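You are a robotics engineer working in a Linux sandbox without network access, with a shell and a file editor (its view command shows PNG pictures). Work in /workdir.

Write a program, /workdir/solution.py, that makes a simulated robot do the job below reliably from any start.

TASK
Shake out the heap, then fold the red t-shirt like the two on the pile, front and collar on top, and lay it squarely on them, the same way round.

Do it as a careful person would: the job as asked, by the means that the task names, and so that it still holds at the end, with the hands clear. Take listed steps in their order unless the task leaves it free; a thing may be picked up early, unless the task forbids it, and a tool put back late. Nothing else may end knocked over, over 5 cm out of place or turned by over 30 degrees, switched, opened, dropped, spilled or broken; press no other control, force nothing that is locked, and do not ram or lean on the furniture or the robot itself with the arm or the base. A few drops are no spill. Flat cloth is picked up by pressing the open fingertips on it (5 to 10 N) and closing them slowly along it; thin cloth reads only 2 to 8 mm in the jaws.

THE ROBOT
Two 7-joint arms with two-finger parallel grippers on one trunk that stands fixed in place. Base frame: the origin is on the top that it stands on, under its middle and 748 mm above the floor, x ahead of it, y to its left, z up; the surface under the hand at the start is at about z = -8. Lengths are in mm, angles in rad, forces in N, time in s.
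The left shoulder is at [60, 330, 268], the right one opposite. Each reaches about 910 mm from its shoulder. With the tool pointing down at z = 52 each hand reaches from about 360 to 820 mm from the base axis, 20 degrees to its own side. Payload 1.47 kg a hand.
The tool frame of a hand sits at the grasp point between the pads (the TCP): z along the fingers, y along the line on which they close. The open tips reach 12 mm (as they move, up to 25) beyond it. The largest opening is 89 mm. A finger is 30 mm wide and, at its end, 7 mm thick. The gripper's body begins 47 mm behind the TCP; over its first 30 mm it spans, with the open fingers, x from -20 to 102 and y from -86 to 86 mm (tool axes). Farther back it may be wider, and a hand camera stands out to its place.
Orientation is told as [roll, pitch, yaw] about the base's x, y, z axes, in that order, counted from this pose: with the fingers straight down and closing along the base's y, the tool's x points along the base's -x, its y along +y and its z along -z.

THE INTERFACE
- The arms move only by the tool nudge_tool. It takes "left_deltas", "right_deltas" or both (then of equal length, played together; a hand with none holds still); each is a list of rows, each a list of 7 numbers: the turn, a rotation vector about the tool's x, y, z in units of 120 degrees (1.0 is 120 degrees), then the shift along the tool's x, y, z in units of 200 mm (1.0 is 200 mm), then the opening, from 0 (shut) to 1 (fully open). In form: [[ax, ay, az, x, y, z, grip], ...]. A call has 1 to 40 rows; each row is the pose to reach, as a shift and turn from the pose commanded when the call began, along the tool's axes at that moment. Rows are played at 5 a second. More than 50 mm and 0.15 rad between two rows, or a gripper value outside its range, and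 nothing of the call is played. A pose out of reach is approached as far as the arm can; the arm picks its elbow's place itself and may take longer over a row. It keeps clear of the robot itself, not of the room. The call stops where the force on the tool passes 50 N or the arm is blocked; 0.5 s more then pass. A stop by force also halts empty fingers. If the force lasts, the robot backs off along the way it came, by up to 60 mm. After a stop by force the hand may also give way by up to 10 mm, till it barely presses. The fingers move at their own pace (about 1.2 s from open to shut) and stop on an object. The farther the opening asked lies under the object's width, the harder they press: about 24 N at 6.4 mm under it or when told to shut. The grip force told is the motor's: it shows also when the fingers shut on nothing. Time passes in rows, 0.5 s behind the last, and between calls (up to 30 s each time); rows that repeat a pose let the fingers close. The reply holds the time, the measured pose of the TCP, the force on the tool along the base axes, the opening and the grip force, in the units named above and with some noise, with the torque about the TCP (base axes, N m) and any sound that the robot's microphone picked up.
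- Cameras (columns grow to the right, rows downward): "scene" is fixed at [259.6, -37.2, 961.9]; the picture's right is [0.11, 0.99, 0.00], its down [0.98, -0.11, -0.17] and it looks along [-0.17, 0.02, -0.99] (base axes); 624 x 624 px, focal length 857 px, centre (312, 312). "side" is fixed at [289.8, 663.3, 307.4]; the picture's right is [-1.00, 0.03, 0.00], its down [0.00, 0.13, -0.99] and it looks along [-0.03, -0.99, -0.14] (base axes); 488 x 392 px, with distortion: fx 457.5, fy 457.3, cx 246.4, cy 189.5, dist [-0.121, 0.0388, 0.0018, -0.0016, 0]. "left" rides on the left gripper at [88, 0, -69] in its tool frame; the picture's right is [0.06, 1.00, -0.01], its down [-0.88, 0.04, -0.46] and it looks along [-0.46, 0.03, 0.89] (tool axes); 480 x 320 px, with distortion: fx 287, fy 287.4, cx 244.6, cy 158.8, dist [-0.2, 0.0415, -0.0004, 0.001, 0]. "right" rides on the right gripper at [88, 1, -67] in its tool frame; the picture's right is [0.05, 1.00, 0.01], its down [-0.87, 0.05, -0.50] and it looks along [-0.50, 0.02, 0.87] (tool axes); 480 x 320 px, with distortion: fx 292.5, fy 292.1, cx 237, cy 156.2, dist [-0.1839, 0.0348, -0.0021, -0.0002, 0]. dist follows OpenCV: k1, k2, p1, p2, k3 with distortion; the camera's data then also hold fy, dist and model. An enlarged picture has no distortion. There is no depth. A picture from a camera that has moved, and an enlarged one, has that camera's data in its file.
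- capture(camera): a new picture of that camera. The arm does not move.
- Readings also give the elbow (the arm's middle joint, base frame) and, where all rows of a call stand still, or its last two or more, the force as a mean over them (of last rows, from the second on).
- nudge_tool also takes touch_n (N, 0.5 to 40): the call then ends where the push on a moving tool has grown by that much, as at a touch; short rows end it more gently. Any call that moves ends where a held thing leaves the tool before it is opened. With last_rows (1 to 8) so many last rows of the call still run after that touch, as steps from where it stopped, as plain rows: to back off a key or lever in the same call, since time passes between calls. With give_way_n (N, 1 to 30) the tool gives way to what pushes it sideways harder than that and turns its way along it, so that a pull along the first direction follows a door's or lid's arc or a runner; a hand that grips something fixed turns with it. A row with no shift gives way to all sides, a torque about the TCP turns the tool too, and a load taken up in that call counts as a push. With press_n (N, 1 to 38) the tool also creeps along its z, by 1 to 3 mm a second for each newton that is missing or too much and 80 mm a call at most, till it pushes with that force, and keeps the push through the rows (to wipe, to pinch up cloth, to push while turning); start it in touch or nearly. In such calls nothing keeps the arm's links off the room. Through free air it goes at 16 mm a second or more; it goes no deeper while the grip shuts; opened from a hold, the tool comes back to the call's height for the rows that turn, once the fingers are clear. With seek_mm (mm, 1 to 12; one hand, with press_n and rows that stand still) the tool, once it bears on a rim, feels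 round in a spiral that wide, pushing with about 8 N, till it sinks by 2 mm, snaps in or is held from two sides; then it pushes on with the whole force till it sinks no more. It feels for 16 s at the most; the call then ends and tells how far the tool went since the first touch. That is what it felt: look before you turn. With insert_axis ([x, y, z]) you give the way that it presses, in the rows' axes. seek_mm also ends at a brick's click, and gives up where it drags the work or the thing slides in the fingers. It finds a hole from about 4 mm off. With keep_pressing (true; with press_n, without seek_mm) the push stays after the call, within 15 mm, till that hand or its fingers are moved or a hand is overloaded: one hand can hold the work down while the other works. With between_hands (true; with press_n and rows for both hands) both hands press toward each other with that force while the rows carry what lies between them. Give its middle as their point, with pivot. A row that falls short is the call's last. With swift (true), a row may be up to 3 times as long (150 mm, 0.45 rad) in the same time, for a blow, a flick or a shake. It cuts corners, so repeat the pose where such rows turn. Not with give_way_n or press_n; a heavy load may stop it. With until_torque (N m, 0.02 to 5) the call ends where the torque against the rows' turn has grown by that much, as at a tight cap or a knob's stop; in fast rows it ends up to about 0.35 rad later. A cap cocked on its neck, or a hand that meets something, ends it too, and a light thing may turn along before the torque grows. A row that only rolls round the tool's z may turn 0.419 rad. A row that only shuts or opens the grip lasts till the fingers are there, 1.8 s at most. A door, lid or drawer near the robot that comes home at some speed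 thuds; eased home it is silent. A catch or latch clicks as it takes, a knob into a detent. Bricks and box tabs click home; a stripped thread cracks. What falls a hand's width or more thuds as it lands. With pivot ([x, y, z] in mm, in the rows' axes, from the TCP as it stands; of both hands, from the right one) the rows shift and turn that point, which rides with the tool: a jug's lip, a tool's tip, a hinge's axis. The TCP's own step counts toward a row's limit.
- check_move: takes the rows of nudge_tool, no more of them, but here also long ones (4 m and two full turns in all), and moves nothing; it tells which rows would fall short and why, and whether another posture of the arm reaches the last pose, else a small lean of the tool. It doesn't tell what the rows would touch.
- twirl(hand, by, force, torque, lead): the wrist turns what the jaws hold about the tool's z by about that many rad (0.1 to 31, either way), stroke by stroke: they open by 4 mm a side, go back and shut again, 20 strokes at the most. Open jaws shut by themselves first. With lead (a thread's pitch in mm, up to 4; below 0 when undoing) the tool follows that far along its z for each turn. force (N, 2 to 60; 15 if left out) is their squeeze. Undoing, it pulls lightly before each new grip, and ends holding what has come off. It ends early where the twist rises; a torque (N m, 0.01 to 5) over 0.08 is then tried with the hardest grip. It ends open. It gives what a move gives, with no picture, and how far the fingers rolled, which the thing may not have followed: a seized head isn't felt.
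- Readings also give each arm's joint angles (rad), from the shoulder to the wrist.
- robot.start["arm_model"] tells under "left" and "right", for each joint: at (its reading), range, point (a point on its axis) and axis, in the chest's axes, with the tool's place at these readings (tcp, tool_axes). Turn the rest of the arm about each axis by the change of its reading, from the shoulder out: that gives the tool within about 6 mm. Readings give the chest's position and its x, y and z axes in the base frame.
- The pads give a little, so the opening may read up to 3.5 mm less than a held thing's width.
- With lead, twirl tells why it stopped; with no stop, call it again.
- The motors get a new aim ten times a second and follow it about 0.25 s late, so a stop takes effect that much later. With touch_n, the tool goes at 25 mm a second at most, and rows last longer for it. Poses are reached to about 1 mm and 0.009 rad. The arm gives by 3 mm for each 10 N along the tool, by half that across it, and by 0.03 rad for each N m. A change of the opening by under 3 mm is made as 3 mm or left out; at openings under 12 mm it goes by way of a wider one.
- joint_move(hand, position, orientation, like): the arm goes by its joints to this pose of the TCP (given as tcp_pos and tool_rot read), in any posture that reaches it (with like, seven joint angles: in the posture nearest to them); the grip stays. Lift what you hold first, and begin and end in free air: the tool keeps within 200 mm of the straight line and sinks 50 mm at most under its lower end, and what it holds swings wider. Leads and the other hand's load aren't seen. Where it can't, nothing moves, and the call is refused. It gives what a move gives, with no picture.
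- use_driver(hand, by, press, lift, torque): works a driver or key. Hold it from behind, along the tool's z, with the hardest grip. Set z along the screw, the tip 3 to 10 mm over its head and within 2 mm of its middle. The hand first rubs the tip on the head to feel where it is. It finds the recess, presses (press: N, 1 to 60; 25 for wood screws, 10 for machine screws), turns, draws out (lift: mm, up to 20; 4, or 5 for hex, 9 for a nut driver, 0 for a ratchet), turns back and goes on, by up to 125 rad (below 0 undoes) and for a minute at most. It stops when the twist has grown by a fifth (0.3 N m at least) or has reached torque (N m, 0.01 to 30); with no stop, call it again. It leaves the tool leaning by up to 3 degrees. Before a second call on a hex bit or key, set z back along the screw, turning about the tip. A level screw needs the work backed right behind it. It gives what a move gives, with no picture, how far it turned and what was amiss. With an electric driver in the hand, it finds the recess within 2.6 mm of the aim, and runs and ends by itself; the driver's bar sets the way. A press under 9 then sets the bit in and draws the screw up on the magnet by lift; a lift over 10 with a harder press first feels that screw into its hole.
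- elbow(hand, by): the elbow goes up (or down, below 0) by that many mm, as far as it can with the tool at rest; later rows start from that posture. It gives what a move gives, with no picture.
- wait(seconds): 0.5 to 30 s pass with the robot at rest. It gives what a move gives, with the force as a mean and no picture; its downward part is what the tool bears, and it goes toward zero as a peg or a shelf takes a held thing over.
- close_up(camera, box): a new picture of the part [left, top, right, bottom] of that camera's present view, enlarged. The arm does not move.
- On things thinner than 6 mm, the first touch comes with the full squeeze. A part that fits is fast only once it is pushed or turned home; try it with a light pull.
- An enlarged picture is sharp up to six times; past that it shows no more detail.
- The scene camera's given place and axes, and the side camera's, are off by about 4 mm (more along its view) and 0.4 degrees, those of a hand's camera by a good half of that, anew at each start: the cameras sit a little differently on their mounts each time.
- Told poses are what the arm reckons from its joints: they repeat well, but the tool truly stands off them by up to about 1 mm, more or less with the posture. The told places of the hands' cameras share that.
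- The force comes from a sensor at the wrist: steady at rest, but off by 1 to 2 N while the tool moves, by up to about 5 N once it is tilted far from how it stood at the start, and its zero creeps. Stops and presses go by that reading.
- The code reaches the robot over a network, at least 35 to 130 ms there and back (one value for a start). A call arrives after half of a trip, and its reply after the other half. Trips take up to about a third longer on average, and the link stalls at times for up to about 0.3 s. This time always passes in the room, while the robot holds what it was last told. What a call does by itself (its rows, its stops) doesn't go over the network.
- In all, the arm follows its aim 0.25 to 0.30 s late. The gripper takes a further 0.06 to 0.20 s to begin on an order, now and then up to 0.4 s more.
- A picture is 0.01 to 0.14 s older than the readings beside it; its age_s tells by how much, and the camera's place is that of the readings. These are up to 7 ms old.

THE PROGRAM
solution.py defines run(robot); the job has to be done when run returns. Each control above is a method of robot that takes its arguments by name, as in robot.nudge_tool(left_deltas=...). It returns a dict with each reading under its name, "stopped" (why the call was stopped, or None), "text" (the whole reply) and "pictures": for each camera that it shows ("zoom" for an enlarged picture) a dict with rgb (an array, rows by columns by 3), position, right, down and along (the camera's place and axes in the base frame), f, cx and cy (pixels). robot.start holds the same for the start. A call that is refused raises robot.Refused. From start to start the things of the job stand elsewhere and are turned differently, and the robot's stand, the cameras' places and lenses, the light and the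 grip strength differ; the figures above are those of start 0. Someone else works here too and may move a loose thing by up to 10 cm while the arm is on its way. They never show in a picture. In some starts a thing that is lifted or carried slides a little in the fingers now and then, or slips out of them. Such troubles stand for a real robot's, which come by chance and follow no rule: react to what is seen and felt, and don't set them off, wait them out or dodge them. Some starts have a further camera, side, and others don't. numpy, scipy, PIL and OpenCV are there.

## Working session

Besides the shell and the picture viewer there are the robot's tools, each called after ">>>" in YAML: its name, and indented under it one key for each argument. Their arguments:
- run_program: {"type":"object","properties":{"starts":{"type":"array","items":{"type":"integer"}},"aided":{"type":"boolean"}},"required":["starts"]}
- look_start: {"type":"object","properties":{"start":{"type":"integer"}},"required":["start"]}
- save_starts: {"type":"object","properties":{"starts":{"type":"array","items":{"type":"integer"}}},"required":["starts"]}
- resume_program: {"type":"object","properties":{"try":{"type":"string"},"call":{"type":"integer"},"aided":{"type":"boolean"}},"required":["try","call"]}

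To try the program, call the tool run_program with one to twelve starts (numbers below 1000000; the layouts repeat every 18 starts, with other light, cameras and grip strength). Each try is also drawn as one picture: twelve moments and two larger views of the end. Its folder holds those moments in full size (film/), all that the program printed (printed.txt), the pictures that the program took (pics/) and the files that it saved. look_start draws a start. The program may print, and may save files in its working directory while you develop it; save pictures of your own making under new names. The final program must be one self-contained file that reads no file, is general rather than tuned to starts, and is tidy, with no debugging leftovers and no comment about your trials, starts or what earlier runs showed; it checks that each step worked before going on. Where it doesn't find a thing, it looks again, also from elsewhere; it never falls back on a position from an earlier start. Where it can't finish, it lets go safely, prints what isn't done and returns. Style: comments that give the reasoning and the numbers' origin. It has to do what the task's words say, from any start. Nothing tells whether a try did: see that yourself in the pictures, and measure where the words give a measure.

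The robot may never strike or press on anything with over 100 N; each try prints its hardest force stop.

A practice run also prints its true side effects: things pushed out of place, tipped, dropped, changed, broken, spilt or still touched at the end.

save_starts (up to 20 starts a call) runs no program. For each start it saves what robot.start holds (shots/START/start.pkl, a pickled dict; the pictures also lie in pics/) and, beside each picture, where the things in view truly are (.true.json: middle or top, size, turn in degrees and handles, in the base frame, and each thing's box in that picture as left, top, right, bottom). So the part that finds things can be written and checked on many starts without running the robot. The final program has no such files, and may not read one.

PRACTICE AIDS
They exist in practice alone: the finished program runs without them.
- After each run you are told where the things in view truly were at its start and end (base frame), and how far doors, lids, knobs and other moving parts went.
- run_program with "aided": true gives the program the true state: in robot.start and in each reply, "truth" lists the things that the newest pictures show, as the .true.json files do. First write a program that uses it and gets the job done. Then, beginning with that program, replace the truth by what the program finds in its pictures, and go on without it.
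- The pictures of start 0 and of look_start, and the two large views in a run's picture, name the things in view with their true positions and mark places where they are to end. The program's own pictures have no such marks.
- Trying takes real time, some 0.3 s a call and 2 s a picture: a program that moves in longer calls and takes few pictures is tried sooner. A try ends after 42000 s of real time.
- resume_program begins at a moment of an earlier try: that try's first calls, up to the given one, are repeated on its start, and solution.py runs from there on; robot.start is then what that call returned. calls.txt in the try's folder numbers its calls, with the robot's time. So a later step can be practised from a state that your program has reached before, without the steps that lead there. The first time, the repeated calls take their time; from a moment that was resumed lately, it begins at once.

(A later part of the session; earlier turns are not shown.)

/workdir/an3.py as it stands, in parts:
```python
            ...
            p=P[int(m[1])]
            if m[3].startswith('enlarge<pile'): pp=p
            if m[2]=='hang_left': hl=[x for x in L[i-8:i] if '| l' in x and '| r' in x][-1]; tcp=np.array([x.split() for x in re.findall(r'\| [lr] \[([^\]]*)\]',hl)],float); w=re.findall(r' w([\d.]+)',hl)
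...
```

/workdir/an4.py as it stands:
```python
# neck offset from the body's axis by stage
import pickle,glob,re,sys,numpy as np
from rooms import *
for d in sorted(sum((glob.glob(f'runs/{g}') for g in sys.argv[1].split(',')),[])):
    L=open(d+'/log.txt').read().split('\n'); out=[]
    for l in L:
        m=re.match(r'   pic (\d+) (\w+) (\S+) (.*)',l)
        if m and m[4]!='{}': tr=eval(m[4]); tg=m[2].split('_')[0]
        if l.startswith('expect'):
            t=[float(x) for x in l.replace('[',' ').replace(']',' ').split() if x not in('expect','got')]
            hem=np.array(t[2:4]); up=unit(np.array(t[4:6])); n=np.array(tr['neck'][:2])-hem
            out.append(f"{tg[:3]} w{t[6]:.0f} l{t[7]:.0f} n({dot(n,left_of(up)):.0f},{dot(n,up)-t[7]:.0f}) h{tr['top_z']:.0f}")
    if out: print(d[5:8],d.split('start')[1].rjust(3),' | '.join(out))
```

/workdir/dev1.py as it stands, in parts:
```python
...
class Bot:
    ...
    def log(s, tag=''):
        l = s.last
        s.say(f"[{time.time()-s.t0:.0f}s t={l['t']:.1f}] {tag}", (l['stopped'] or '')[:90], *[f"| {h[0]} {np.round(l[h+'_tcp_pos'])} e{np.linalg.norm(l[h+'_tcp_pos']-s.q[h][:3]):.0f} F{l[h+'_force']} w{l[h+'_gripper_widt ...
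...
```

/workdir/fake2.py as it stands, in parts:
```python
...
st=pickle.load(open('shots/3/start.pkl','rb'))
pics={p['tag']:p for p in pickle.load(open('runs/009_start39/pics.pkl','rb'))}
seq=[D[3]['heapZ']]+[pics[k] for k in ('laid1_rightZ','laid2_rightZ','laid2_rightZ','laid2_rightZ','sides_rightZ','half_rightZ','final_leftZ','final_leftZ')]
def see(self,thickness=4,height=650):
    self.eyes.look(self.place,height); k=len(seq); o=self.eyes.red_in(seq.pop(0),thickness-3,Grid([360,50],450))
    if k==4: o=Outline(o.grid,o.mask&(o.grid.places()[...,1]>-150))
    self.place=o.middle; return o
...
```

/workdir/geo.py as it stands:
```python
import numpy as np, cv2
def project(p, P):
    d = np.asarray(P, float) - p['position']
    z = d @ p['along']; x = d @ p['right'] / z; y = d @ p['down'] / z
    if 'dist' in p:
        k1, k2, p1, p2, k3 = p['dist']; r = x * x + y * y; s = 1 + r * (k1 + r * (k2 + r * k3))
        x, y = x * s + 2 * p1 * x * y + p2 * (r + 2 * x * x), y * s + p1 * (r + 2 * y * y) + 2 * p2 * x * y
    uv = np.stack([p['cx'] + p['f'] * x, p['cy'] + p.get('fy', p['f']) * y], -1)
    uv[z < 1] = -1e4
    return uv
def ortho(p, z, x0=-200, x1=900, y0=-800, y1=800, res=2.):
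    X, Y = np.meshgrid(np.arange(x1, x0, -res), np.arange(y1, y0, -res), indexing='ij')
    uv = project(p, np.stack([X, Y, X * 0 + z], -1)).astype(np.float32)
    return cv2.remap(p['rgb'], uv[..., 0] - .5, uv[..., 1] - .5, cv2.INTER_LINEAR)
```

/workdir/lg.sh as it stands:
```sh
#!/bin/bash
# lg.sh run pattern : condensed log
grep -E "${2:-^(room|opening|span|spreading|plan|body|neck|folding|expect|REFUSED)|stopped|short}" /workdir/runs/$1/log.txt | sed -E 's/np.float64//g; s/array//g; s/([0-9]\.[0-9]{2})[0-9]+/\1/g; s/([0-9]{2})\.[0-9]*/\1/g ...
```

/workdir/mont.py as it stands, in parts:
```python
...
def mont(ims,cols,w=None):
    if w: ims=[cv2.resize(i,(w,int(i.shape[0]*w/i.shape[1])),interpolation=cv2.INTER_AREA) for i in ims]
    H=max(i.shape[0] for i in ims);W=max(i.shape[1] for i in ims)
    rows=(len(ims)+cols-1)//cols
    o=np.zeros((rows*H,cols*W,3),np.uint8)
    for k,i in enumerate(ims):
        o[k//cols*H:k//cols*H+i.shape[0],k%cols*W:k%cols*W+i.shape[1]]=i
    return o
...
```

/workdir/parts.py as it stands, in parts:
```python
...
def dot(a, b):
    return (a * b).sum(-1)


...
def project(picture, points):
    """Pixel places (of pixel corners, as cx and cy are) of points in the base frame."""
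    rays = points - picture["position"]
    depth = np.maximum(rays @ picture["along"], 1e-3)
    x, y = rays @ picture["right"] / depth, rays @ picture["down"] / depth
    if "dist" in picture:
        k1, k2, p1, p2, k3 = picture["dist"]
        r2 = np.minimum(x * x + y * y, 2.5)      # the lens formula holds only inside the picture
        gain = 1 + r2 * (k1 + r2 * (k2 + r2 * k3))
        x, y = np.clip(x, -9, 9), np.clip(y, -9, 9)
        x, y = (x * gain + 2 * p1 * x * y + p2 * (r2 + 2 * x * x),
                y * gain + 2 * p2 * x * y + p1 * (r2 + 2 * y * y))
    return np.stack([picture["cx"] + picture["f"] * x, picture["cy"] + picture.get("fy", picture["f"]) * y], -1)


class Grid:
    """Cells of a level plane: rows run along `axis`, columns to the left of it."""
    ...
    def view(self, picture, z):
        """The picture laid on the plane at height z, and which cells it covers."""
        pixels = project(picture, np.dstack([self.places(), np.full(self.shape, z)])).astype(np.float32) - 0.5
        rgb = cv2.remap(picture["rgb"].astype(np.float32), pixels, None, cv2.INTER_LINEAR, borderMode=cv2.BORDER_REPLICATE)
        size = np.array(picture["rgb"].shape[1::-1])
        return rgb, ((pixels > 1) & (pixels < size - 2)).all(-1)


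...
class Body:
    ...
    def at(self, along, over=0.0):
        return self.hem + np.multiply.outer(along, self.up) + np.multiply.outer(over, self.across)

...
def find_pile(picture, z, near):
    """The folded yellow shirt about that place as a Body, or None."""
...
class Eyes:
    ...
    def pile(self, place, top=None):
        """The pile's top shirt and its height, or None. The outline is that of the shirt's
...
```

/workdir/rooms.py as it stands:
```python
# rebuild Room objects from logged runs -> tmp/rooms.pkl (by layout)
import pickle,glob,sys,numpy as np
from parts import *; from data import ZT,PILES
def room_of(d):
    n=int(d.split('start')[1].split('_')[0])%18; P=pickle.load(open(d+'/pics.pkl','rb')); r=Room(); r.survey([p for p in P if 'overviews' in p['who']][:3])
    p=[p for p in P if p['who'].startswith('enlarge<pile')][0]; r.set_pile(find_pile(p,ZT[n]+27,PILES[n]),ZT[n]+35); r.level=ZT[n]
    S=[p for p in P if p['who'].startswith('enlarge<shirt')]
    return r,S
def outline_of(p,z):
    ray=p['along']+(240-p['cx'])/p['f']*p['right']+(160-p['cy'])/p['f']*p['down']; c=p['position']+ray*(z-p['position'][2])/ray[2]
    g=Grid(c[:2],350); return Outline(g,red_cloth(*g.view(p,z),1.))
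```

```bash
cd /workdir && sed -i "s/if k==4:/if k==5:/" fake2.py && OMP_NUM_THREADS=1 timeout 500 python3 fake2.py 2>&1 | grep -v route | cut -c1-200 | tail -22
```

```text
drift [0. 0.]
expect 180.4375 441.5 got [602.2 -60.3] [-1. -0.] 193.76470588235293 438.5 2.9103815887476845 2.0224426354068514
plan 28
drift [0. 0.]
drift [0. 0.]
expect 180.6875 225.5 got [380.9 -63. ] [-1. -0.] 195.0 214.5 3.1069031916827816 3.3999943281874323
plan 26
drift [0. 0.]
drift [0. 0.]
pile drift [0. 0.]
pile drift [0. 0.]
   ends [] sides []
collar error 14 12
   ends [] sides []
collar error 14 12
   ends [] sides []
collar error 14 12
pats 8
neckline 7.949345395322684 -3
edges [-18.  20.  21.  10.] size 200 224 turn -3.0 over 10 rough 7.7 True
The red shirt lies folded on the pile.
24.167938947677612
```

>>> run_program:
  starts: [306,307,308,310,311,313,314,315,316,317,320,323]
  aided: true

```text
start 306: the program ran to its end; ended at 435 s after 201 calls; force stops 0; side effects: none; picture: runs/019_start306/film.png
truly, at the start (base frame, mm): red t-shirt middle [292.0, -71.0, 24.0], its own corners (two of the hem, then the upper outer ends) [[213.0, -69.0, -6.0], [286.0, -67.0, -6.0], [333.0, -174.0, -7.0], [244.0, 10.0, -7.0]], the middle of its top edge [374.0, -101.0, -3.0], 21% lying open; red banana plug middle [386.0, -384.0, -2.0], turned -71.0 degrees; red banana plug middle [291.0, -321.0, -2.0], turned -57.0 degrees; folded yellow t-shirt middle [295.0, 369.0, 22.0]; folded blue t-shirt middle [293.0, 377.0, 2.0]; red patch lead middle [261.0, -406.0, -5.0]; blue banana plug middle [309.0, -474.0, -2.0], turned -50.0 degrees
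truly, at the end (base frame, mm): red t-shirt middle [288.0, 338.0, 34.0], its own corners (two of the hem, then the upper outer ends) [[308.0, 423.0, 30.0], [371.0, 398.0, 31.0], [369.0, 347.0, 30.0], [271.0, 366.0, 31.0]], the middle of its top edge [350.0, 437.0, 33.0], 27% lying open; door bolt middle [540.0, 702.0, 472.0], slid to 0.0 (shut 0.0, open 40.0); folded yellow t-shirt middle [295.0, 367.0, 16.0]; folded blue t-shirt middle [293.0, 377.0, 0.0]; blue banana plug middle [309.0, -474.0, -2.0], turned -50.0 degrees; blue patch lead middle [271.0, -569.0, -5.0]; red patch lead middle [259.0, -408.0, -5.0]; red banana plug middle [382.0, -384.0, -2.0], turned -71.0 degrees; red banana plug middle [291.0, -321.0, -2.0], turned -56.0 degrees
truly, parts that move: door bolt slides from 0 (shut) to 40 (open) mm: 0 at the start, 0 to 0 on the way, 0 at the end
edges [-10.  23. -10.  12.] size 175 228 turn -2.0 over 5 rough 9.4 True
The red shirt lies folded on the pile.

start 307: the program ran to its end; ended at 344 s after 170 calls; force stops 0; side effects: none; picture: runs/019_start307/film.png
truly, at the start (base frame, mm): red t-shirt middle [157.0, 69.0, 32.0], its own corners (two of the hem, then the upper outer ends) [[237.0, 67.0, 1.0], [164.0, 65.0, 1.0], [116.0, 171.0, 1.0], [206.0, -13.0, 1.0]], the middle of its top edge [76.0, 98.0, 5.0], 21% lying open; folded yellow t-shirt middle [368.0, -347.0, 30.0]; folded blue t-shirt middle [363.0, -354.0, 10.0]; red patch lead middle [259.0, 418.0, 3.0]; red banana plug middle [192.0, 395.0, 6.0], turned 136.0 degrees; blue patch lead middle [331.0, 503.0, 2.0]; red banana plug middle [150.0, 412.0, 6.0], turned 101.0 degrees
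truly, at the end (base frame, mm): red t-shirt middle [379.0, -340.0, 40.0], its own corners (two of the hem, then the upper outer ends) [[301.0, -434.0, 42.0], [287.0, -337.0, 38.0], [321.0, -311.0, 39.0], [372.0, -376.0, 36.0]], the middle of its top edge [269.0, -323.0, 40.0], 28% lying open; folded yellow t-shirt middle [369.0, -347.0, 23.0]; folded blue t-shirt middle [363.0, -354.0, 7.0]; red patch lead middle [259.0, 418.0, 3.0]; red banana plug middle [192.0, 395.0, 6.0], turned 136.0 degrees; red banana plug middle [150.0, 412.0, 6.0], turned 101.0 degrees
truly, parts that move: door bolt slides from 0 (shut) to 40 (open) mm: 0 at the start, 0 to 0 on the way, 0 at the end
edges [7. 4. 7. 9.] size 181 230 turn 4.0 over 12 rough 9.0 True
The red shirt lies folded on the pile.

start 308: the program ran to its end; ended at 317 s after 179 calls; force stops 0; side effects: none; picture: runs/019_start308/film.png
truly, at the start (base frame, mm): red t-shirt middle [357.0, 120.0, 24.0], its own corners (two of the hem, then the upper outer ends) [[278.0, 116.0, -7.0], [351.0, 123.0, -7.0], [406.0, 20.0, -7.0], [303.0, 197.0, -7.0]], the middle of its top edge [441.0, 96.0, -3.0], 20% lying open; red banana plug middle [415.0, -272.0, -2.0], turned -101.0 degrees; red banana plug middle [344.0, -275.0, -2.0], turned -22.0 degrees; red patch lead middle [299.0, -292.0, -6.0]; folded yellow t-shirt middle [318.0, 461.0, 22.0]; blue banana plug middle [344.0, -372.0, -2.0], turned -93.0 degrees; folded blue t-shirt middle [322.0, 468.0, 2.0]
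truly, at the end (base frame, mm): red t-shirt middle [293.0, 455.0, 34.0], its own corners (two of the hem, then the upper outer ends) [[381.0, 492.0, 29.0], [375.0, 425.0, 23.0], [336.0, 420.0, 30.0], [297.0, 468.0, 27.0]], the middle of its top edge [412.0, 472.0, 33.0], 27% lying open; folded yellow t-shirt middle [317.0, 461.0, 15.0]; folded blue t-shirt middle [322.0, 468.0, -1.0]; blue patch lead middle [244.0, -396.0, -5.0]; blue banana plug middle [341.0, -430.0, -2.0], turned -93.0 degrees; blue banana plug middle [344.0, -372.0, -2.0], turned -93.0 degrees
truly, parts that move: door bolt slides from 0 (shut) to 40 (open) mm: 0 at the start, 0 to 0 on the way, 0 at the end
edges [-0. 21.  0.  5.] size 178 236 turn -3.0 over 6 rough 6.9 True
The red shirt lies folded on the pile.

start 310: the program ran to its end; ended at 316 s after 167 calls; force stops 0; side effects: none; picture: runs/019_start310/film.png
truly, at the start (base frame, mm): red t-shirt middle [355.0, -35.0, 22.0], its own corners (two of the hem, then the upper outer ends) [[285.0, -72.0, -8.0], [347.0, -35.0, -8.0], [441.0, -104.0, -8.0], [272.0, 12.0, -8.0]], the middle of its top edge [440.0, -20.0, -4.0], 20% lying open; folded yellow t-shirt middle [354.0, 171.0, 20.0]; red banana plug middle [334.0, -396.0, -4.0], turned -42.0 degrees; folded blue t-shirt middle [358.0, 178.0, 0.0]; red banana plug middle [357.0, -442.0, -4.0], turned -24.0 degrees; red patch lead middle [275.0, -485.0, -7.0]; blue banana plug middle [382.0, -532.0, -4.0], turned -89.0 degrees
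truly, at the end (base frame, mm): red t-shirt middle [327.0, 165.0, 31.0], its own corners (two of the hem, then the upper outer ends) [[423.0, 201.0, 29.0], [425.0, 143.0, 28.0], [371.0, 85.0, 29.0], [358.0, 203.0, 29.0]], the middle of its top edge [440.0, 182.0, 31.0], 25% lying open; folded yellow t-shirt middle [352.0, 172.0, 13.0]; folded blue t-shirt middle [358.0, 178.0, -2.0]; red patch lead middle [275.0, -485.0, -7.0]; blue patch lead middle [284.0, -564.0, -7.0]; red banana plug middle [357.0, -442.0, -4.0], turned -24.0 degrees; red banana plug middle [334.0, -396.0, -4.0], turned -42.0 degrees; blue banana plug middle [382.0, -532.0, -4.0], turned -89.0 degrees; blue banana plug middle [383.0, -590.0, -4.0], turned -89.0 degrees
edges [-11.  19.  -3.   3.] size 173 220 turn -0.0 over 8 rough 7.3 True
The red shirt lies folded on the pile.

start 311: the program ran to its end; ended at 287 s after 162 calls; force stops 0; side effects: none; picture: runs/019_start311/film.png
truly, at the start (base frame, mm): red t-shirt middle [367.0, 34.0, 31.0], its own corners (two of the hem, then the upper outer ends) [[289.0, 52.0, 1.0], [361.0, 39.0, 1.0], [385.0, -75.0, 0.0], [336.0, 123.0, 0.0]], the middle of its top edge [440.0, -12.0, 5.0], 21% lying open; red banana plug middle [352.0, -314.0, 5.0], turned -99.0 degrees; red banana plug middle [302.0, -393.0, 5.0], turned -100.0 degrees; red patch lead middle [234.0, -328.0, 2.0]; folded yellow t-shirt middle [419.0, 327.0, 29.0]; blue banana plug middle [330.0, -478.0, 5.0], turned -96.0 degrees; folded blue t-shirt middle [427.0, 329.0, 9.0]; blue banana plug middle [324.0, -536.0, 5.0], turned -96.0 degrees; blue patch lead middle [228.0, -497.0, 2.0]
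truly, at the end (base frame, mm): red t-shirt middle [403.0, 340.0, 42.0], its own corners (two of the hem, then the upper outer ends) [[507.0, 348.0, 40.0], [471.0, 270.0, 35.0], [395.0, 282.0, 46.0], [435.0, 338.0, 32.0]], the middle of its top edge [483.0, 275.0, 38.0], 27% lying open; folded yellow t-shirt middle [418.0, 327.0, 23.0]; folded blue t-shirt middle [427.0, 329.0, 7.0]; blue patch lead middle [228.0, -497.0, 2.0]; blue banana plug middle [324.0, -536.0, 5.0], turned -96.0 degrees; blue banana plug middle [330.0, -478.0, 5.0], turned -96.0 degrees; red banana plug middle [302.0, -393.0, 5.0], turned -100.0 degrees; red patch lead middle [234.0, -328.0, 2.0]
edges [-5. 15. 11.  0.] size 183 226 turn 1.0 over 6 rough 5.9 True
The red shirt lies folded on the pile.

start 313: the program ran to its end; ended at 330 s after 181 calls; force stops 0; side effects: none; picture: runs/019_start313/film.png
truly, at the start (base frame, mm): red t-shirt middle [328.0, -42.0, 29.0], its own corners (two of the hem, then the upper outer ends) [[251.0, -61.0, -1.0], [321.0, -40.0, -1.0], [394.0, -131.0, -2.0], [260.0, 24.0, -2.0]], the middle of its top edge [415.0, -50.0, 2.0], 20% lying open; folded yellow t-shirt middle [294.0, 311.0, 27.0]; folded blue t-shirt middle [299.0, 318.0, 7.0]; red banana plug middle [389.0, -391.0, 3.0], turned -101.0 degrees; red patch lead middle [277.0, -391.0, 0.0]; red banana plug middle [356.0, -409.0, 3.0], turned -77.0 degrees
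truly, at the end (base frame, mm): red t-shirt middle [271.0, 311.0, 43.0], its own corners (two of the hem, then the upper outer ends) [[365.0, 316.0, 43.0], [358.0, 253.0, 38.0], [306.0, 242.0, 39.0], [270.0, 317.0, 44.0]], the middle of its top edge [388.0, 335.0, 39.0], 25% lying open; folded yellow t-shirt middle [293.0, 311.0, 23.0]; folded blue t-shirt middle [299.0, 318.0, 6.0]; blue patch lead middle [316.0, -512.0, 0.0]; red patch lead middle [277.0, -391.0, 0.0]; red banana plug middle [356.0, -409.0, 3.0], turned -77.0 degrees; blue banana plug middle [405.0, -465.0, 3.0], turned -75.0 degrees; blue banana plug middle [413.0, -526.0, 3.0], turned -112.0 degrees; red banana plug middle [389.0, -391.0, 3.0], turned -101.0 degrees
edges [ 0. 18.  0.  6.] size 171 240 turn -4.0 over 11 rough 10.1 True
The red shirt lies folded on the pile.

start 314: the program ran to its end; ended at 251 s after 136 calls; force stops 0; side effects: none; picture: runs/019_start314/film.png
truly, at the start (base frame, mm): red t-shirt middle [196.0, 151.0, 24.0], its own corners (two of the hem, then the upper outer ends) [[275.0, 144.0, -6.0], [203.0, 147.0, -6.0], [161.0, 256.0, -7.0], [240.0, 67.0, -7.0]], the middle of its top edge [117.0, 185.0, -3.0], 21% lying open; red patch lead middle [234.0, 505.0, -5.0]; red banana plug middle [177.0, 461.0, -2.0], turned 87.0 degrees; blue patch lead middle [221.0, 651.0, -5.0]; blue banana plug middle [169.0, 585.0, -2.0], turned 115.0 degrees; red banana plug middle [115.0, 490.0, -2.0], turned 111.0 degrees; blue banana plug middle [115.0, 604.0, -2.0], turned 134.0 degrees; folded yellow t-shirt middle [286.0, -213.0, 22.0]
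truly, at the end (base frame, mm): red t-shirt middle [284.0, 97.0, 1.0], its own corners (two of the hem, then the upper outer ends) [[294.0, -115.0, 7.0], [246.0, -127.0, 3.0], [220.0, 174.0, 13.0], [293.0, 197.0, 12.0]], the middle of its top edge [284.0, 293.0, -6.0], 48% lying open; folded yellow t-shirt middle [286.0, -200.0, 19.0]; folded blue t-shirt middle [283.0, -228.0, 2.0]
Starting over: stopped in row 3 (right hand): the held thing left the tool; the commanded pose is now the measured one.
The red shirt is not folded and on the pile: the shirt could not be folded.

start 315: the program ran to its end; ended at 484 s after 207 calls; force stops 0; side effects: none; picture: runs/019_start315/film.png
truly, at the start (base frame, mm): red t-shirt middle [286.0, 184.0, 29.0], its own corners (two of the hem, then the upper outer ends) [[365.0, 176.0, -1.0], [292.0, 180.0, -1.0], [253.0, 290.0, -2.0], [328.0, 100.0, -2.0]], the middle of its top edge [207.0, 220.0, 3.0], 21% lying open; red patch lead middle [288.0, 514.0, 0.0]; red banana plug middle [235.0, 588.0, 3.0], turned 56.0 degrees; blue patch lead middle [329.0, 673.0, 0.0]; blue banana plug middle [247.0, 658.0, 3.0], turned 81.0 degrees; red banana plug middle [167.0, 520.0, 3.0], turned 80.0 degrees; blue banana plug middle [218.0, 677.0, 3.0], turned 94.0 degrees; folded yellow t-shirt middle [177.0, -125.0, 27.0]; folded blue t-shirt middle [170.0, -120.0, 7.0]
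truly, at the end (base frame, mm): red t-shirt middle [392.0, 26.0, 11.0], its own corners (two of the hem, then the upper outer ends) [[354.0, -85.0, 7.0], [422.0, -78.0, 1.0], [499.0, 28.0, 10.0], [397.0, 8.0, 8.0]], the middle of its top edge [397.0, -76.0, -1.0], 28% lying open; door bolt middle [-147.0, -519.0, 477.0], slid to 0.0 (shut 0.0, open 40.0)
truly, parts that move: door bolt slides from 0 (shut) to 40 (open) mm: 0 at the start, 0 to 0 on the way, 0 at the end
Starting over: a fold did not lie as it should.
The red shirt is not folded and on the pile: the shirt could not be folded.

start 316: the program ran to its end; ended at 388 s after 146 calls; force stops 0; side effects: none; picture: runs/019_start316/film.png
truly, at the start (base frame, mm): red t-shirt middle [178.0, -176.0, 28.0], its own corners (two of the hem, then the upper outer ends) [[102.0, -198.0, -3.0], [171.0, -174.0, -3.0], [249.0, -261.0, -3.0], [107.0, -113.0, -3.0]], the middle of its top edge [265.0, -179.0, 1.0], 20% lying open; red banana plug middle [262.0, -413.0, 2.0], turned -72.0 degrees; blue banana plug middle [271.0, -560.0, 2.0], turned -40.0 degrees; wiring chart middle [560.0, -751.0, 129.0], turned -83.0 degrees; blue banana plug middle [216.0, -597.0, 2.0], turned -20.0 degrees; red banana plug middle [194.0, -545.0, 2.0], turned -102.0 degrees; folded yellow t-shirt middle [156.0, 158.0, 26.0]; red patch lead middle [140.0, -463.0, -1.0]; folded blue t-shirt middle [161.0, 165.0, 6.0]; blue patch lead middle [183.0, -646.0, -1.0]
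truly, at the end (base frame, mm): red t-shirt middle [225.0, -251.0, 6.0], its own corners (two of the hem, then the upper outer ends) [[312.0, -403.0, -2.0], [233.0, -508.0, 12.0], [380.0, -225.0, 20.0], [228.0, -88.0, -2.0]], the middle of its top edge [198.0, -72.0, 6.0], 52% lying open; red banana plug middle [194.0, -545.0, 2.0], turned -105.0 degrees; red patch lead middle [138.0, -462.0, -1.0]; blue banana plug middle [216.0, -597.0, 2.0], turned -20.0 degrees; blue banana plug middle [271.0, -560.0, 2.0], turned -40.0 degrees; blue patch lead middle [183.0, -646.0, -1.0]; red banana plug middle [260.0, -429.0, 2.0], turned -87.0 degrees; folded yellow t-shirt middle [156.0, 158.0, 26.0]; folded blue t-shirt middle [161.0, 165.0, 6.0]
Trying again: an arm fell short.
Trying again: the arms cannot do that where the shirt lies.
The red shirt is not folded and on the pile: the shirt would not lie flat.

start 317: the program ran to its end; ended at 330 s after 158 calls; force stops 0; side effects: none; picture: runs/019_start317/film.png
truly, at the start (base frame, mm): red t-shirt middle [363.0, -182.0, 27.0], its own corners (two of the hem, then the upper outer ends) [[285.0, -192.0, -3.0], [357.0, -179.0, -3.0], [419.0, -278.0, -3.0], [304.0, -109.0, -3.0]], the middle of its top edge [448.0, -200.0, 1.0], 20% lying open; red banana plug middle [322.0, -450.0, 1.0], turned -88.0 degrees; red banana plug middle [318.0, -507.0, 1.0], turned -82.0 degrees; blue banana plug middle [358.0, -558.0, 1.0], turned -80.0 degrees; blue banana plug middle [340.0, -622.0, 1.0], turned -87.0 degrees; folded yellow t-shirt middle [269.0, 92.0, 25.0]; red patch lead middle [222.0, -485.0, -2.0]; blue patch lead middle [251.0, -594.0, -2.0]; folded blue t-shirt middle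 [275.0, 98.0, 5.0]
truly, at the end (base frame, mm): red t-shirt middle [257.0, 85.0, 41.0], its own corners (two of the hem, then the upper outer ends) [[315.0, 132.0, 33.0], [361.0, 83.0, 34.0], [289.0, 70.0, 38.0], [258.0, 114.0, 38.0]], the middle of its top edge [379.0, 92.0, 31.0], 26% lying open; folded yellow t-shirt middle [311.0, 97.0, 19.0]; folded blue t-shirt middle [288.0, 115.0, 4.0]; red patch lead middle [221.0, -483.0, -2.0]; red banana plug middle [318.0, -508.0, 1.0], turned -85.0 degrees; red banana plug middle [321.0, -450.0, 1.0], turned -88.0 degrees; blue patch lead middle [251.0, -594.0, -2.0]; blue banana plug middle [358.0, -558.0, 1.0], turned -80.0 degrees; blue banana plug middle [340.0, -622.0, 1.0], turned -87.0 degrees
truly, parts that move: door bolt slides from 0 (shut) to 40 (open) mm: 0 at the start, 0 to 0 on the way, 0 at the end
edges [-30.  41.   0.   9.] size 175 230 turn -0.0 over 7 rough 8.5 True
The shirt is on the pile, but its edges are not on the pile's.

start 320: the program ran to its end; ended at 315 s after 164 calls; force stops 0; side effects: none; picture: runs/019_start320/film.png
truly, at the start (base frame, mm): red t-shirt middle [337.0, 6.0, 22.0], its own corners (two of the hem, then the upper outer ends) [[259.0, -6.0, -8.0], [330.0, 9.0, -8.0], [395.0, -89.0, -8.0], [276.0, 78.0, -8.0]], the middle of its top edge [423.0, -10.0, -4.0], 21% lying open; folded yellow t-shirt middle [317.0, 232.0, 20.0]; folded blue t-shirt middle [317.0, 240.0, 0.0]; red banana plug middle [322.0, -315.0, -4.0], turned -82.0 degrees; red banana plug middle [304.0, -403.0, -4.0], turned -90.0 degrees; red patch lead middle [215.0, -359.0, -7.0]; blue banana plug middle [284.0, -491.0, -4.0], turned -97.0 degrees
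truly, at the end (base frame, mm): red t-shirt middle [296.0, 219.0, 33.0], its own corners (two of the hem, then the upper outer ends) [[351.0, 317.0, 31.0], [389.0, 254.0, 31.0], [340.0, 204.0, 32.0], [295.0, 257.0, 28.0]], the middle of its top edge [380.0, 294.0, 32.0], 26% lying open; folded yellow t-shirt middle [317.0, 232.0, 15.0]; folded blue t-shirt middle [317.0, 241.0, -2.0]; blue banana plug middle [284.0, -491.0, -4.0], turned -97.0 degrees; blue banana plug middle [277.0, -549.0, -4.0], turned -97.0 degrees; blue patch lead middle [182.0, -509.0, -7.0]; red banana plug middle [303.0, -403.0, -4.0], turned -90.0 degrees; red patch lead middle [212.0, -359.0, -7.0]
edges [-6. 17.  2. -6.] size 169 218 turn 1.0 over 5 rough 6.8 True
The red shirt lies folded on the pile.

start 323: the program ran to its end; ended at 323 s after 176 calls; force stops 0; side effects: none; picture: runs/019_start323/film.png
truly, at the start (base frame, mm): red t-shirt middle [269.0, -62.0, 24.0], its own corners (two of the hem, then the upper outer ends) [[190.0, -56.0, -7.0], [263.0, -58.0, -7.0], [305.0, -167.0, -7.0], [225.0, 21.0, -7.0]], the middle of its top edge [350.0, -96.0, -3.0], 21% lying open; folded yellow t-shirt middle [341.0, 252.0, 22.0]; folded blue t-shirt middle [349.0, 249.0, 2.0]; red banana plug middle [300.0, -354.0, -2.0], turned -80.0 degrees; red banana plug middle [351.0, -381.0, -2.0], turned -56.0 degrees; red patch lead middle [242.0, -414.0, -5.0]
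truly, at the end (base frame, mm): red t-shirt middle [338.0, 284.0, 34.0], its own corners (two of the hem, then the upper outer ends) [[415.0, 212.0, 34.0], [344.0, 169.0, 33.0], [289.0, 247.0, 33.0], [396.0, 284.0, 31.0]], the middle of its top edge [415.0, 197.0, 33.0], 25% lying open; door bolt middle [558.0, 697.0, 472.0], slid to 0.0 (shut 0.0, open 40.0); folded yellow t-shirt middle [340.0, 253.0, 16.0]; blue banana plug middle [299.0, -481.0, -2.0], turned -70.0 degrees; blue patch lead middle [210.0, -543.0, -5.0]; red patch lead middle [242.0, -415.0, -5.0]; folded blue t-shirt middle [349.0, 250.0, 0.0]; red banana plug middle [299.0, -351.0, -2.0], turned -77.0 degrees; red banana plug middle [351.0, -381.0, -2.0], turned -55.0 degrees
truly, parts that move: door bolt slides from 0 (shut) to 40 (open) mm: 0 at the start, 0 to 0 on the way, 0 at the end
edges [ -8.  26.  17. -13.] size 170 228 turn 8.0 over 5 rough 7.6 True
The shirt is on the pile, but its edges are not on the pile's.
```

```bash
cd /workdir; for d in runs/019_*; do echo "$(basename $d) $(grep -E '^(VAR|collar error|   ends|pats|pile drift)' $d/log.txt | sed -E 's/np.float64//g; s/[()]//g; s/\.0//g; s/pile drift/D/; s/collar error/CE/' | tr '\n' ' ' | tr -s ' ')"; done; OMP_NUM_THREADS=1 python3 fin.py '019_*' 250 6 fin0,final
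```

```text
019_start306 VAR {'hem_rise': 18, 'rise': 20, 'pat': 8} D [0. 0.] D [-0. -0.] ends [11] sides [11] CE 11 11 ends [-4] sides [-10] CE -4 -10 ends [1] sides [-3] CE 1 -3 pats 8 
019_start307 VAR {'hem_rise': 18, 'rise': 12, 'pat': 8} D [0. 0.] D [0. 0.] ends [3, 11] sides [-13, -2] CE 7 -8 ends [14, 5] sides [-6, 5] CE 10 0 pats 8 
019_start308 VAR {'hem_rise': 10, 'rise': 20, 'pat': 8} D [-0. -0.] D [-0. -0.] ends [22] sides [-22, 191] CE 22 40 ends [34] sides [-63, -37] CE 34 -40 ends [14] sides [-19, 133] CE 14 40 pats 8 
019_start310 VAR {'hem_rise': 18, 'rise': 20, 'pat': 8} D [-0. 0.] D [-0. 0.] ends [26] sides [-4, 20] CE 26 8 ends [3, 15] sides [-8, 15] CE 9 4 pats 8 
019_start311 VAR {'hem_rise': 18, 'rise': 12, 'pat': 2} D [-0. -0.] D [ 0. -0.] ends [23, 35] sides [-8] CE 29 -8 ends [17, 12] sides [-3] CE 14 -3 pats 8 
019_start313 VAR {'hem_rise': 18, 'rise': 12, 'pat': 2} D [0. 0.] D [0. 0.] ends [0, 14] sides [11, 14] CE 7 12 ends [13] sides [-4, -1] CE 13 -2 pats 8 
019_start314 VAR {'hem_rise': 10, 'rise': 12, 'pat': 2} 
019_start315 VAR {'hem_rise': 10, 'rise': 12, 'pat': 2} 
019_start316 VAR {'hem_rise': 10, 'rise': 12, 'pat': 8} 
019_start317 VAR {'hem_rise': 18, 'rise': 20, 'pat': 2} D [0. 0.] D [-0. 0.] ends [] sides [] CE 0 0 pats 8 
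019_start320 VAR {'hem_rise': 10, 'rise': 12, 'pat': 8} D [0. 0.] D [0. 0.] ends [-3, 1] sides [-1, 16] CE -1 8 ends [0, -2] sides [-7, 10] CE -1 2 pats 8 
019_start323 VAR {'hem_rise': 18, 'rise': 12, 'pat': 2} D [-0. -0.] D [ 0. -0.] ends [12, 19] sides [-15, -2] CE 16 -8 ends [4, 6] sides [-7] CE 5 -7 ends [-3, -1] sides [0] CE -2 0 pats 8 
```

View /workdir/tmp/a.png

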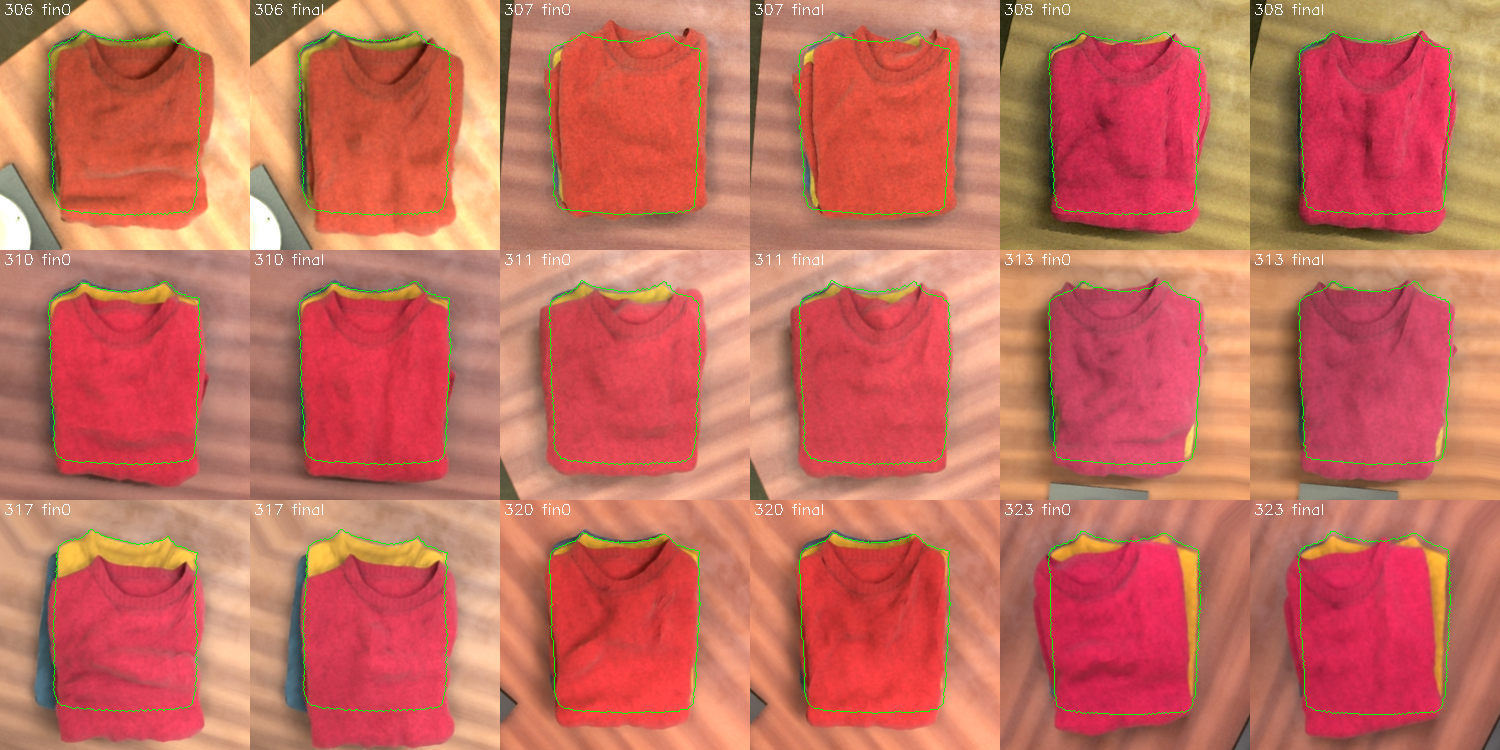

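```bash
cd /workdir && cat > half.py <<'E'
import sys,pickle,glob,cv2,numpy as np
from parts import *; from mont import mont
ims=[]
for d in sorted(sum((glob.glob(f'runs/{g}') for g in sys.argv[1].split(',')),[])):
    P=pickle.load(open(d+'/pics.pkl','rb')); L=[l for l in open(d+'/log.txt') if l.startswith('room')]
    t=L[0].replace('[',' ').replace(']',' ').split(); mid=np.array([float(t[4]),float(t[5])]); top=float(t[9])
    H=[p for p in P if p['tag'].startswith('half')]
    if not H: continue
    pp=[p for p in P if p['who'].startswith('enlarge<pile')][-1]; pile=find_pile(pp,top-8,mid)
    for p in sorted(H[-2:],key=lambda p:-dot(p['position'][:2],pile.across)):
        g=Grid(pile.at(170.),(100,150),1.2,-pile.up); im,seen=g.view(p,top+6); im=np.ascontiguousarray((im*seen[...,None]).astype(np.uint8)[:,:,::-1])
        cv2.polylines(im,[(((pile.outline.edge-g.origin)@g.axes.T/g.cell)[:,::-1]).round().astype(np.int32)],True,(0,255,0),1)
        c=p['position']; cv2.putText(im,f"{d[-3:]} {dot(c[:2]-pile.hem,pile.up):.0f} {dot(c[:2]-pile.hem,pile.across):.0f} {c[2]-top:.0f}",(3,14),0,.45,(255,255,255),1); ims.append(im)
cv2.imwrite('tmp/a.png',mont(ims,6))
E
OMP_NUM_THREADS=1 python3 half.py '019_*'
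```

```text
(no output)
```

View /workdir/tmp/a.png

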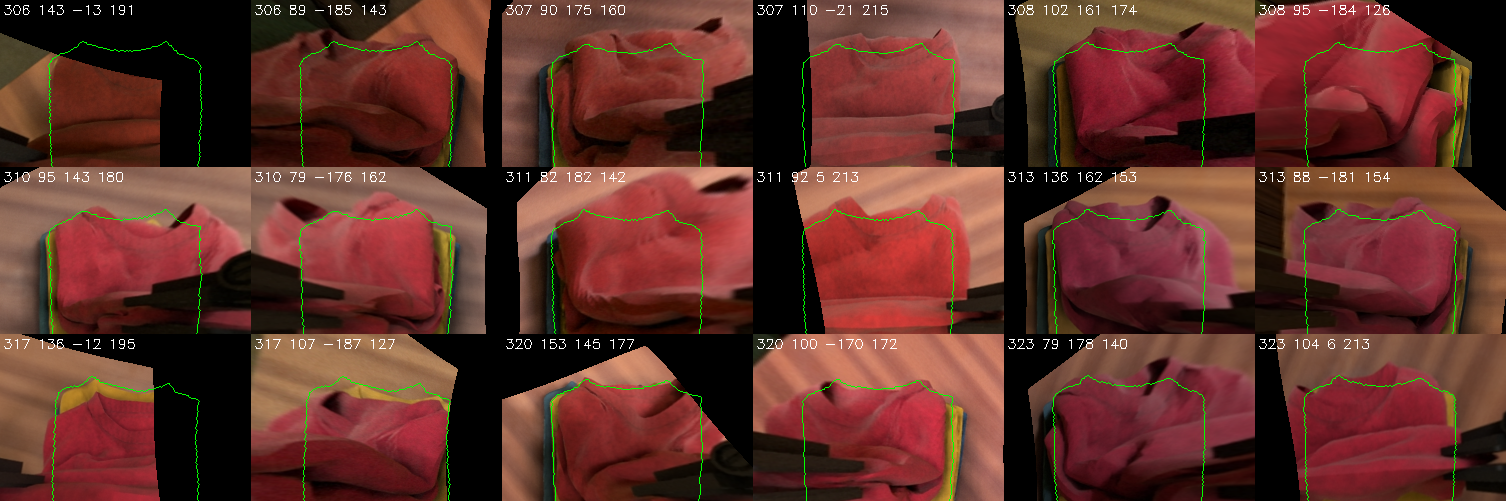

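```bash
cd /workdir && for n in 317 314 315 316; do echo "=== $n"; ./lg.sh 019_start$n '^(room|opening|span|spreading|body|folding|expect|REFUSED)|stopped|short' 170 | grep -v touch_bench | head -24; done; OMP_NUM_THREADS=1 python3 an3.py '019_*'; python3 an4.py '019_*'; python3 st.py '019_start317,019_start314,019_start315,019_start316' 200 7
```

```text
=== 317
room -4.10 688 pile [261 90] -4.22 177 216 30 stacking 25 60,-60,0,0,40
body None False False
opening 16 [ 478,-215],[-0.98,-0.17] 175
[418s t=70] stretch<shake_out<spread<work stopped in row 19 left hand: the force on the tool changed by as much as was asked; the commanded | l [304 -39 388] F[0.9,-3.7,-
opening 16 [ 496,-345],[-0.98,0.17] 392
body [ 431,-312],[-0.99,0.16],318,260,8.72,-23,[274,258,259,257,259,258,256,256,254,254,253,243,263] False False
spreading False 244 [486,-15],[-0.5 ,-0.87]
body [495,18],[-0.52,-0.86],311,435,4.06,-3.0,[358,380,391,404,421,425,419,428,424,410,397,383,362] True False
folding cost [33 11 9. 46 11 9.]
expect 311 435 got [496 17 ] [-0.53 -0.85] 312 435 4.57 80
expect 236 435 got [463 42] [-0.53 -0.85] 229 437 4.12 77
expect 168 435 got [489 24] [-0.54 -0.84] 170 435 4.62 4.19
expect 164 223 got [ 365 -169] [-0.54 -0.84] 176 214 4.46 3.49
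=== 314
room -7.80 584 pile [ 284 -215] 173 179 219 29 stacking 10 61,-61,0,0,40
body None False False
opening 25 [139,174],[ 0.98,-0.17] 176
[493s t=77] stretch<shake_out<spread<work stopped in row 20 right hand: the force on the tool changed by as much as was asked; the commanded | l [326 368 396] F[-0.5,-3.3
opening 9.56 [161,234],[ 0.98,-0.17] 424
body [221,194],[ 0.97,-0.25],315,274,5.07,25,[263,278,275,276,274,271,270,265,267,264,257,251,253] False False
spreading False 202 [ 310 ,-126],[0.,1.]
body [ 304,-131],[-0.01,1. ],324,435,4.68,16,[349,382,397,406,417,435,425,422,430,413,400,383,363] True False
folding cost [ 27 18 12 24 173 12]
expect 324 435 got [ 306 -131] [-0.02 1. ] 325 434 4.05 49
expect 263 435 got [ 337 -136] [-0.01 1. ] 259 439 2.90 47
expect 170 435 got [ 290 -133] [-0.01 1. ] 169 435 4.07 4.50
[1778s t=244] follow<turn_over<fold_hem<persist<fold<w stopped in row 3 right hand: the held thing left the tool; the commanded pose is now the measured | l [361 -80 86] 
=== 315
room -2.00 612 pile [ 173 -125] 100 177 217 28 stacking 39 60,-60,0,0,20
body None False False
opening 24 [157,218],[ 0.94,-0.34] 174
[482s t=118] stretch<shake_out<spread<work stopped in row 20 left hand: the force on the tool changed by as much as was asked; the commanded | l [369 376 390] F[-1.3,-3.4
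opening 18 [187,218],[ 0.94,-0.34] 417
body [228,154],[ 0.95,-0.32],316,268,4.50,33,[276,271,272,269,268,266,265,264,267,268,265,266,273] False False
spreading False 348 [400 ,344],[-0.,-1.]
body [398,343],[ 0.04,-1. ],318,438,2.66,7.0,[359,388,397,408,418,434,421,428,430,412,400,386,353] True False
folding cost [ 18 820 27 44 860 15]
spreading False 270 [130,249],[ 0.87,-0.5 ]
body [130,255],[ 0.87,-0.49],317,439,4.02,5.0,[361,387,398,408,419,433,422,429,430,415,401,386,345] True False
folding cost [8729 73 26 43 72 25]
spreading False 352 [400 ,349],[-0.,-1.]
body [389,345],[-0.01,-1. ],315,436,3.70,7.0,[358,377,398,409,419,431,421,425,426,410,400,385,346] True False
folding cost [13 59 31 40 58 31]
expect 315 436 got [389 346 ] [ 0. -1.] 315 438 3.57 57
expect 249 436 got [355 348 ] [-0.01 -1. ] 243 435 2.85 55
expect 168 436 got [385 346] [-0. -1.] 191 430 7.39 28
expect 167 224 got [387 126] [-0.02 -1. ] 198 212 12 25
=== 316
room -3.82 563 pile [151 154] 3.77 177 218 30 stacking 60 60,-60,0,0,40
body None False False
opening 19 [ 472,-270 ],[-1.,0.] 178
[276s t=77] follow<shake_out<spread<work | l [ 131 -124 178] F[-0.3,0.1,-0.3] w1.6 el[ 62 284 562] j7 -0.6 | r [ 278 -242 191] F[-0.3,0.0,0.2] w3.5 el[ -27 -363 551] j7 0
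[294s t=78] follow<shake_out<spread<work | l [ 130 -124 177] F[-0.3,0.1,-0.3] w1.6 el[ 62 284 562] j7 -0.6 | r [ 292 -248 232] F[0.1,0.2,0.5] w3.5 el[ -27 -370 550] j7 0.
[312s t=79] let_go<spread<work | l [ 132 -125 183] F[0.1,0.4,0.0] w1.6 el[ 62 287 563] j7 -0.6 | r [ 279 -242 192] F[-0.2,0.1,0.5] w3.5 el[ -26 -369 550] j7 0.3 left hand
body None False False
opening 606 [ 472,-270 ],[-1.,0.] 244
opening 630 [ 479,-215],[-0.98,-0.17] 237
opening 20 [ 472,-270 ],[-1.,0.] 225
[985s t=145] stretch<shake_out<spread<work stopped in row 13 right hand: the force on the tool changed by as much as was asked; the commanded | l [328 -85 394] F[-0.4,-3.
opening 28 [ 519,-220],[-0.98,-0.17] 343
body None False False
opening 38 [ 479,-215],[-0.98,-0.17] 245
[1491s t=196] stretch<shake_out<spread<work stopped in row 6 left hand: the force on the tool changed by as much as was asked; the commanded p | l [ 312 -101 393] F[0.5,-
opening 57 [350 ,32],[-0.,-1.] 269
body [ 343,-431],[0.06,1. ],317,410,5.88,-37,[339,367,391,401,397,374,394,392,388,386,381,369,346] False False
spreading False 5868 [ 340 ,-385],[0.,1.]
body [ 343,-430 ],[0.06,1. ],317,410,5.98,-37,[339,368,391,402,397,375,396,393,389,387,383,371,347] False False
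opening 6224 [ 479,-215],[-0.98,-0.17] 359
opening 8234 [ 479,-305],[-0.98,-0.17] 360
opening 6225 [ 453,-181],[-0.94,-0.34] 359
opening 8235 [ 453,-181],[-0.94,-0.34] 360
opening 14 [ 472,-270 ],[-1.,0.] 407
019 306 lean [-0.5  0.5] dside [-0.45 -0.  ] sw  40 w 6.8 6.5 H 182 end 34 fold beyond 55 top -10 lat hem -6 sh -12 neck hang -17 fin -11 top-true -6
019 307 lean [0.25 0.25] dside [ 0.01 -0.  ] sw  40 w 7.2 6.0 H 199 end 34 fold beyond 37 top 7 lat hem -15 sh 1 neck hang -25 fin -34 top-true -4
019 308 lean [ 0.25 -0.  ] dside [ 0.3  -0.45] sw  40 w 7.6 7.2 H 181 end 34 fold beyond 51 top -0 lat hem 7 sh -5 neck hang -17 fin -7 top-true -11
019 310 lean [0. 0.] dside [-0.3  -0.15] sw  40 w 7.6 6.4 H 192 end 34 fold beyond 52 top -12 lat hem 1 sh -0 neck hang 9 fin 1 top-true -10
019 311 lean [0.5  0.25] dside [-0.01 -0.  ] sw  40 w 6.1 6.1 H 198 end 34 fold beyond 47 top -5 lat hem 2 sh 6 neck hang -26 fin -18 top-true -7
019 313 lean [-0. -0.] dside [0.75 0.  ] sw  30 w 7.3 6.3 H 190 end 34 fold beyond 51 top 0 lat hem 10 sh -3 neck hang 31 fin 17 top-true -3
019 317 lean [-0. -0.] dside [-0.46 -0.15] sw  40 w 8.1 6.9 H 187 end 34 fold beyond 74 top -30 lat hem -3 sh -4 neck hang -8 fin -23 top-true -6
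019 320 lean [-0.25  0.25] dside [-0.45 -0.15] sw  40 w 7.2 7.2 H 182 end 34 fold beyond 49 top -5 lat hem 2 sh 6 neck hang 6 fin 4 top-true -4
019 323 lean [ 0.25 -0.  ] dside [0.15 0.15] sw  40 w 7.2 6.5 H 192 end 34 fold beyond 53 top -8 lat hem 1 sh 26 neck hang 13 fin 38 top-true -6
019 306 sid w319 l438 n(15,-14) h22 | sid w256 l438 n(49,-14) h24 | str w171 l430 n(-5,-10) h37 | pac w171 l218 n(8,-20) h32
019 307 sid w321 l432 n(10,-12) h32 | sid w239 l432 n(57,-12) h34 | str w169 l436 n(24,-11) h40 | pac w168 l216 n(20,-20) h35
019 308 sid w318 l438 n(2,-8) h32 | sid w242 l440 n(37,-8) h34 | str w170 l436 n(-0,-5) h44 | pac w173 l218 n(4,-16) h35
019 310 sid w318 l438 n(7,-9) h13 | sid w250 l436 n(42,-8) h19 | str w167 l432 n(-3,-6) h24 | pac w171 l214 n(-1,-15) h30
019 311 sid w321 l436 n(12,-10) h33 | sid w236 l436 n(59,-9) h38 | str w171 l434 n(24,-6) h37 | pac w176 l214 n(24,-13) h38
019 313 sid w319 l444 n(6,-15) h33 | sid w259 l444 n(34,-14) h38 | str w170 l442 n(-19,-13) h55 | pac w171 l216 n(-20,-19) h42
019 314 sid w325 l434 n(13,-10) h21 | sid w259 l440 n(48,-10) h31 | str w170 l436 n(3,-9) h35
019 315 sid w315 l438 n(8,-16) h43 | sid w244 l436 n(44,-11) h43 | str w191 l430 n(11,-9) h42 | pac w199 l212 n(14,-10) h39
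019 317 sid w313 l436 n(4,-18) h45 | sid w230 l438 n(45,-16) h44 | str w170 l436 n(21,-15) h56 | pac w176 l214 n(20,-23) h43
019 320 sid w323 l442 n(6,-16) h22 | sid w256 l440 n(39,-16) h25 | str w159 l434 n(-9,-10) h37 | pac w162 l220 n(-4,-30) h37
019 323 sid w325 l428 n(-3,-15) h21 | sid w256 l430 n(29,-14) h32 | str w163 l434 n(-25,-11) h32 | pac w167 l220 n(-13,-27) h35
```

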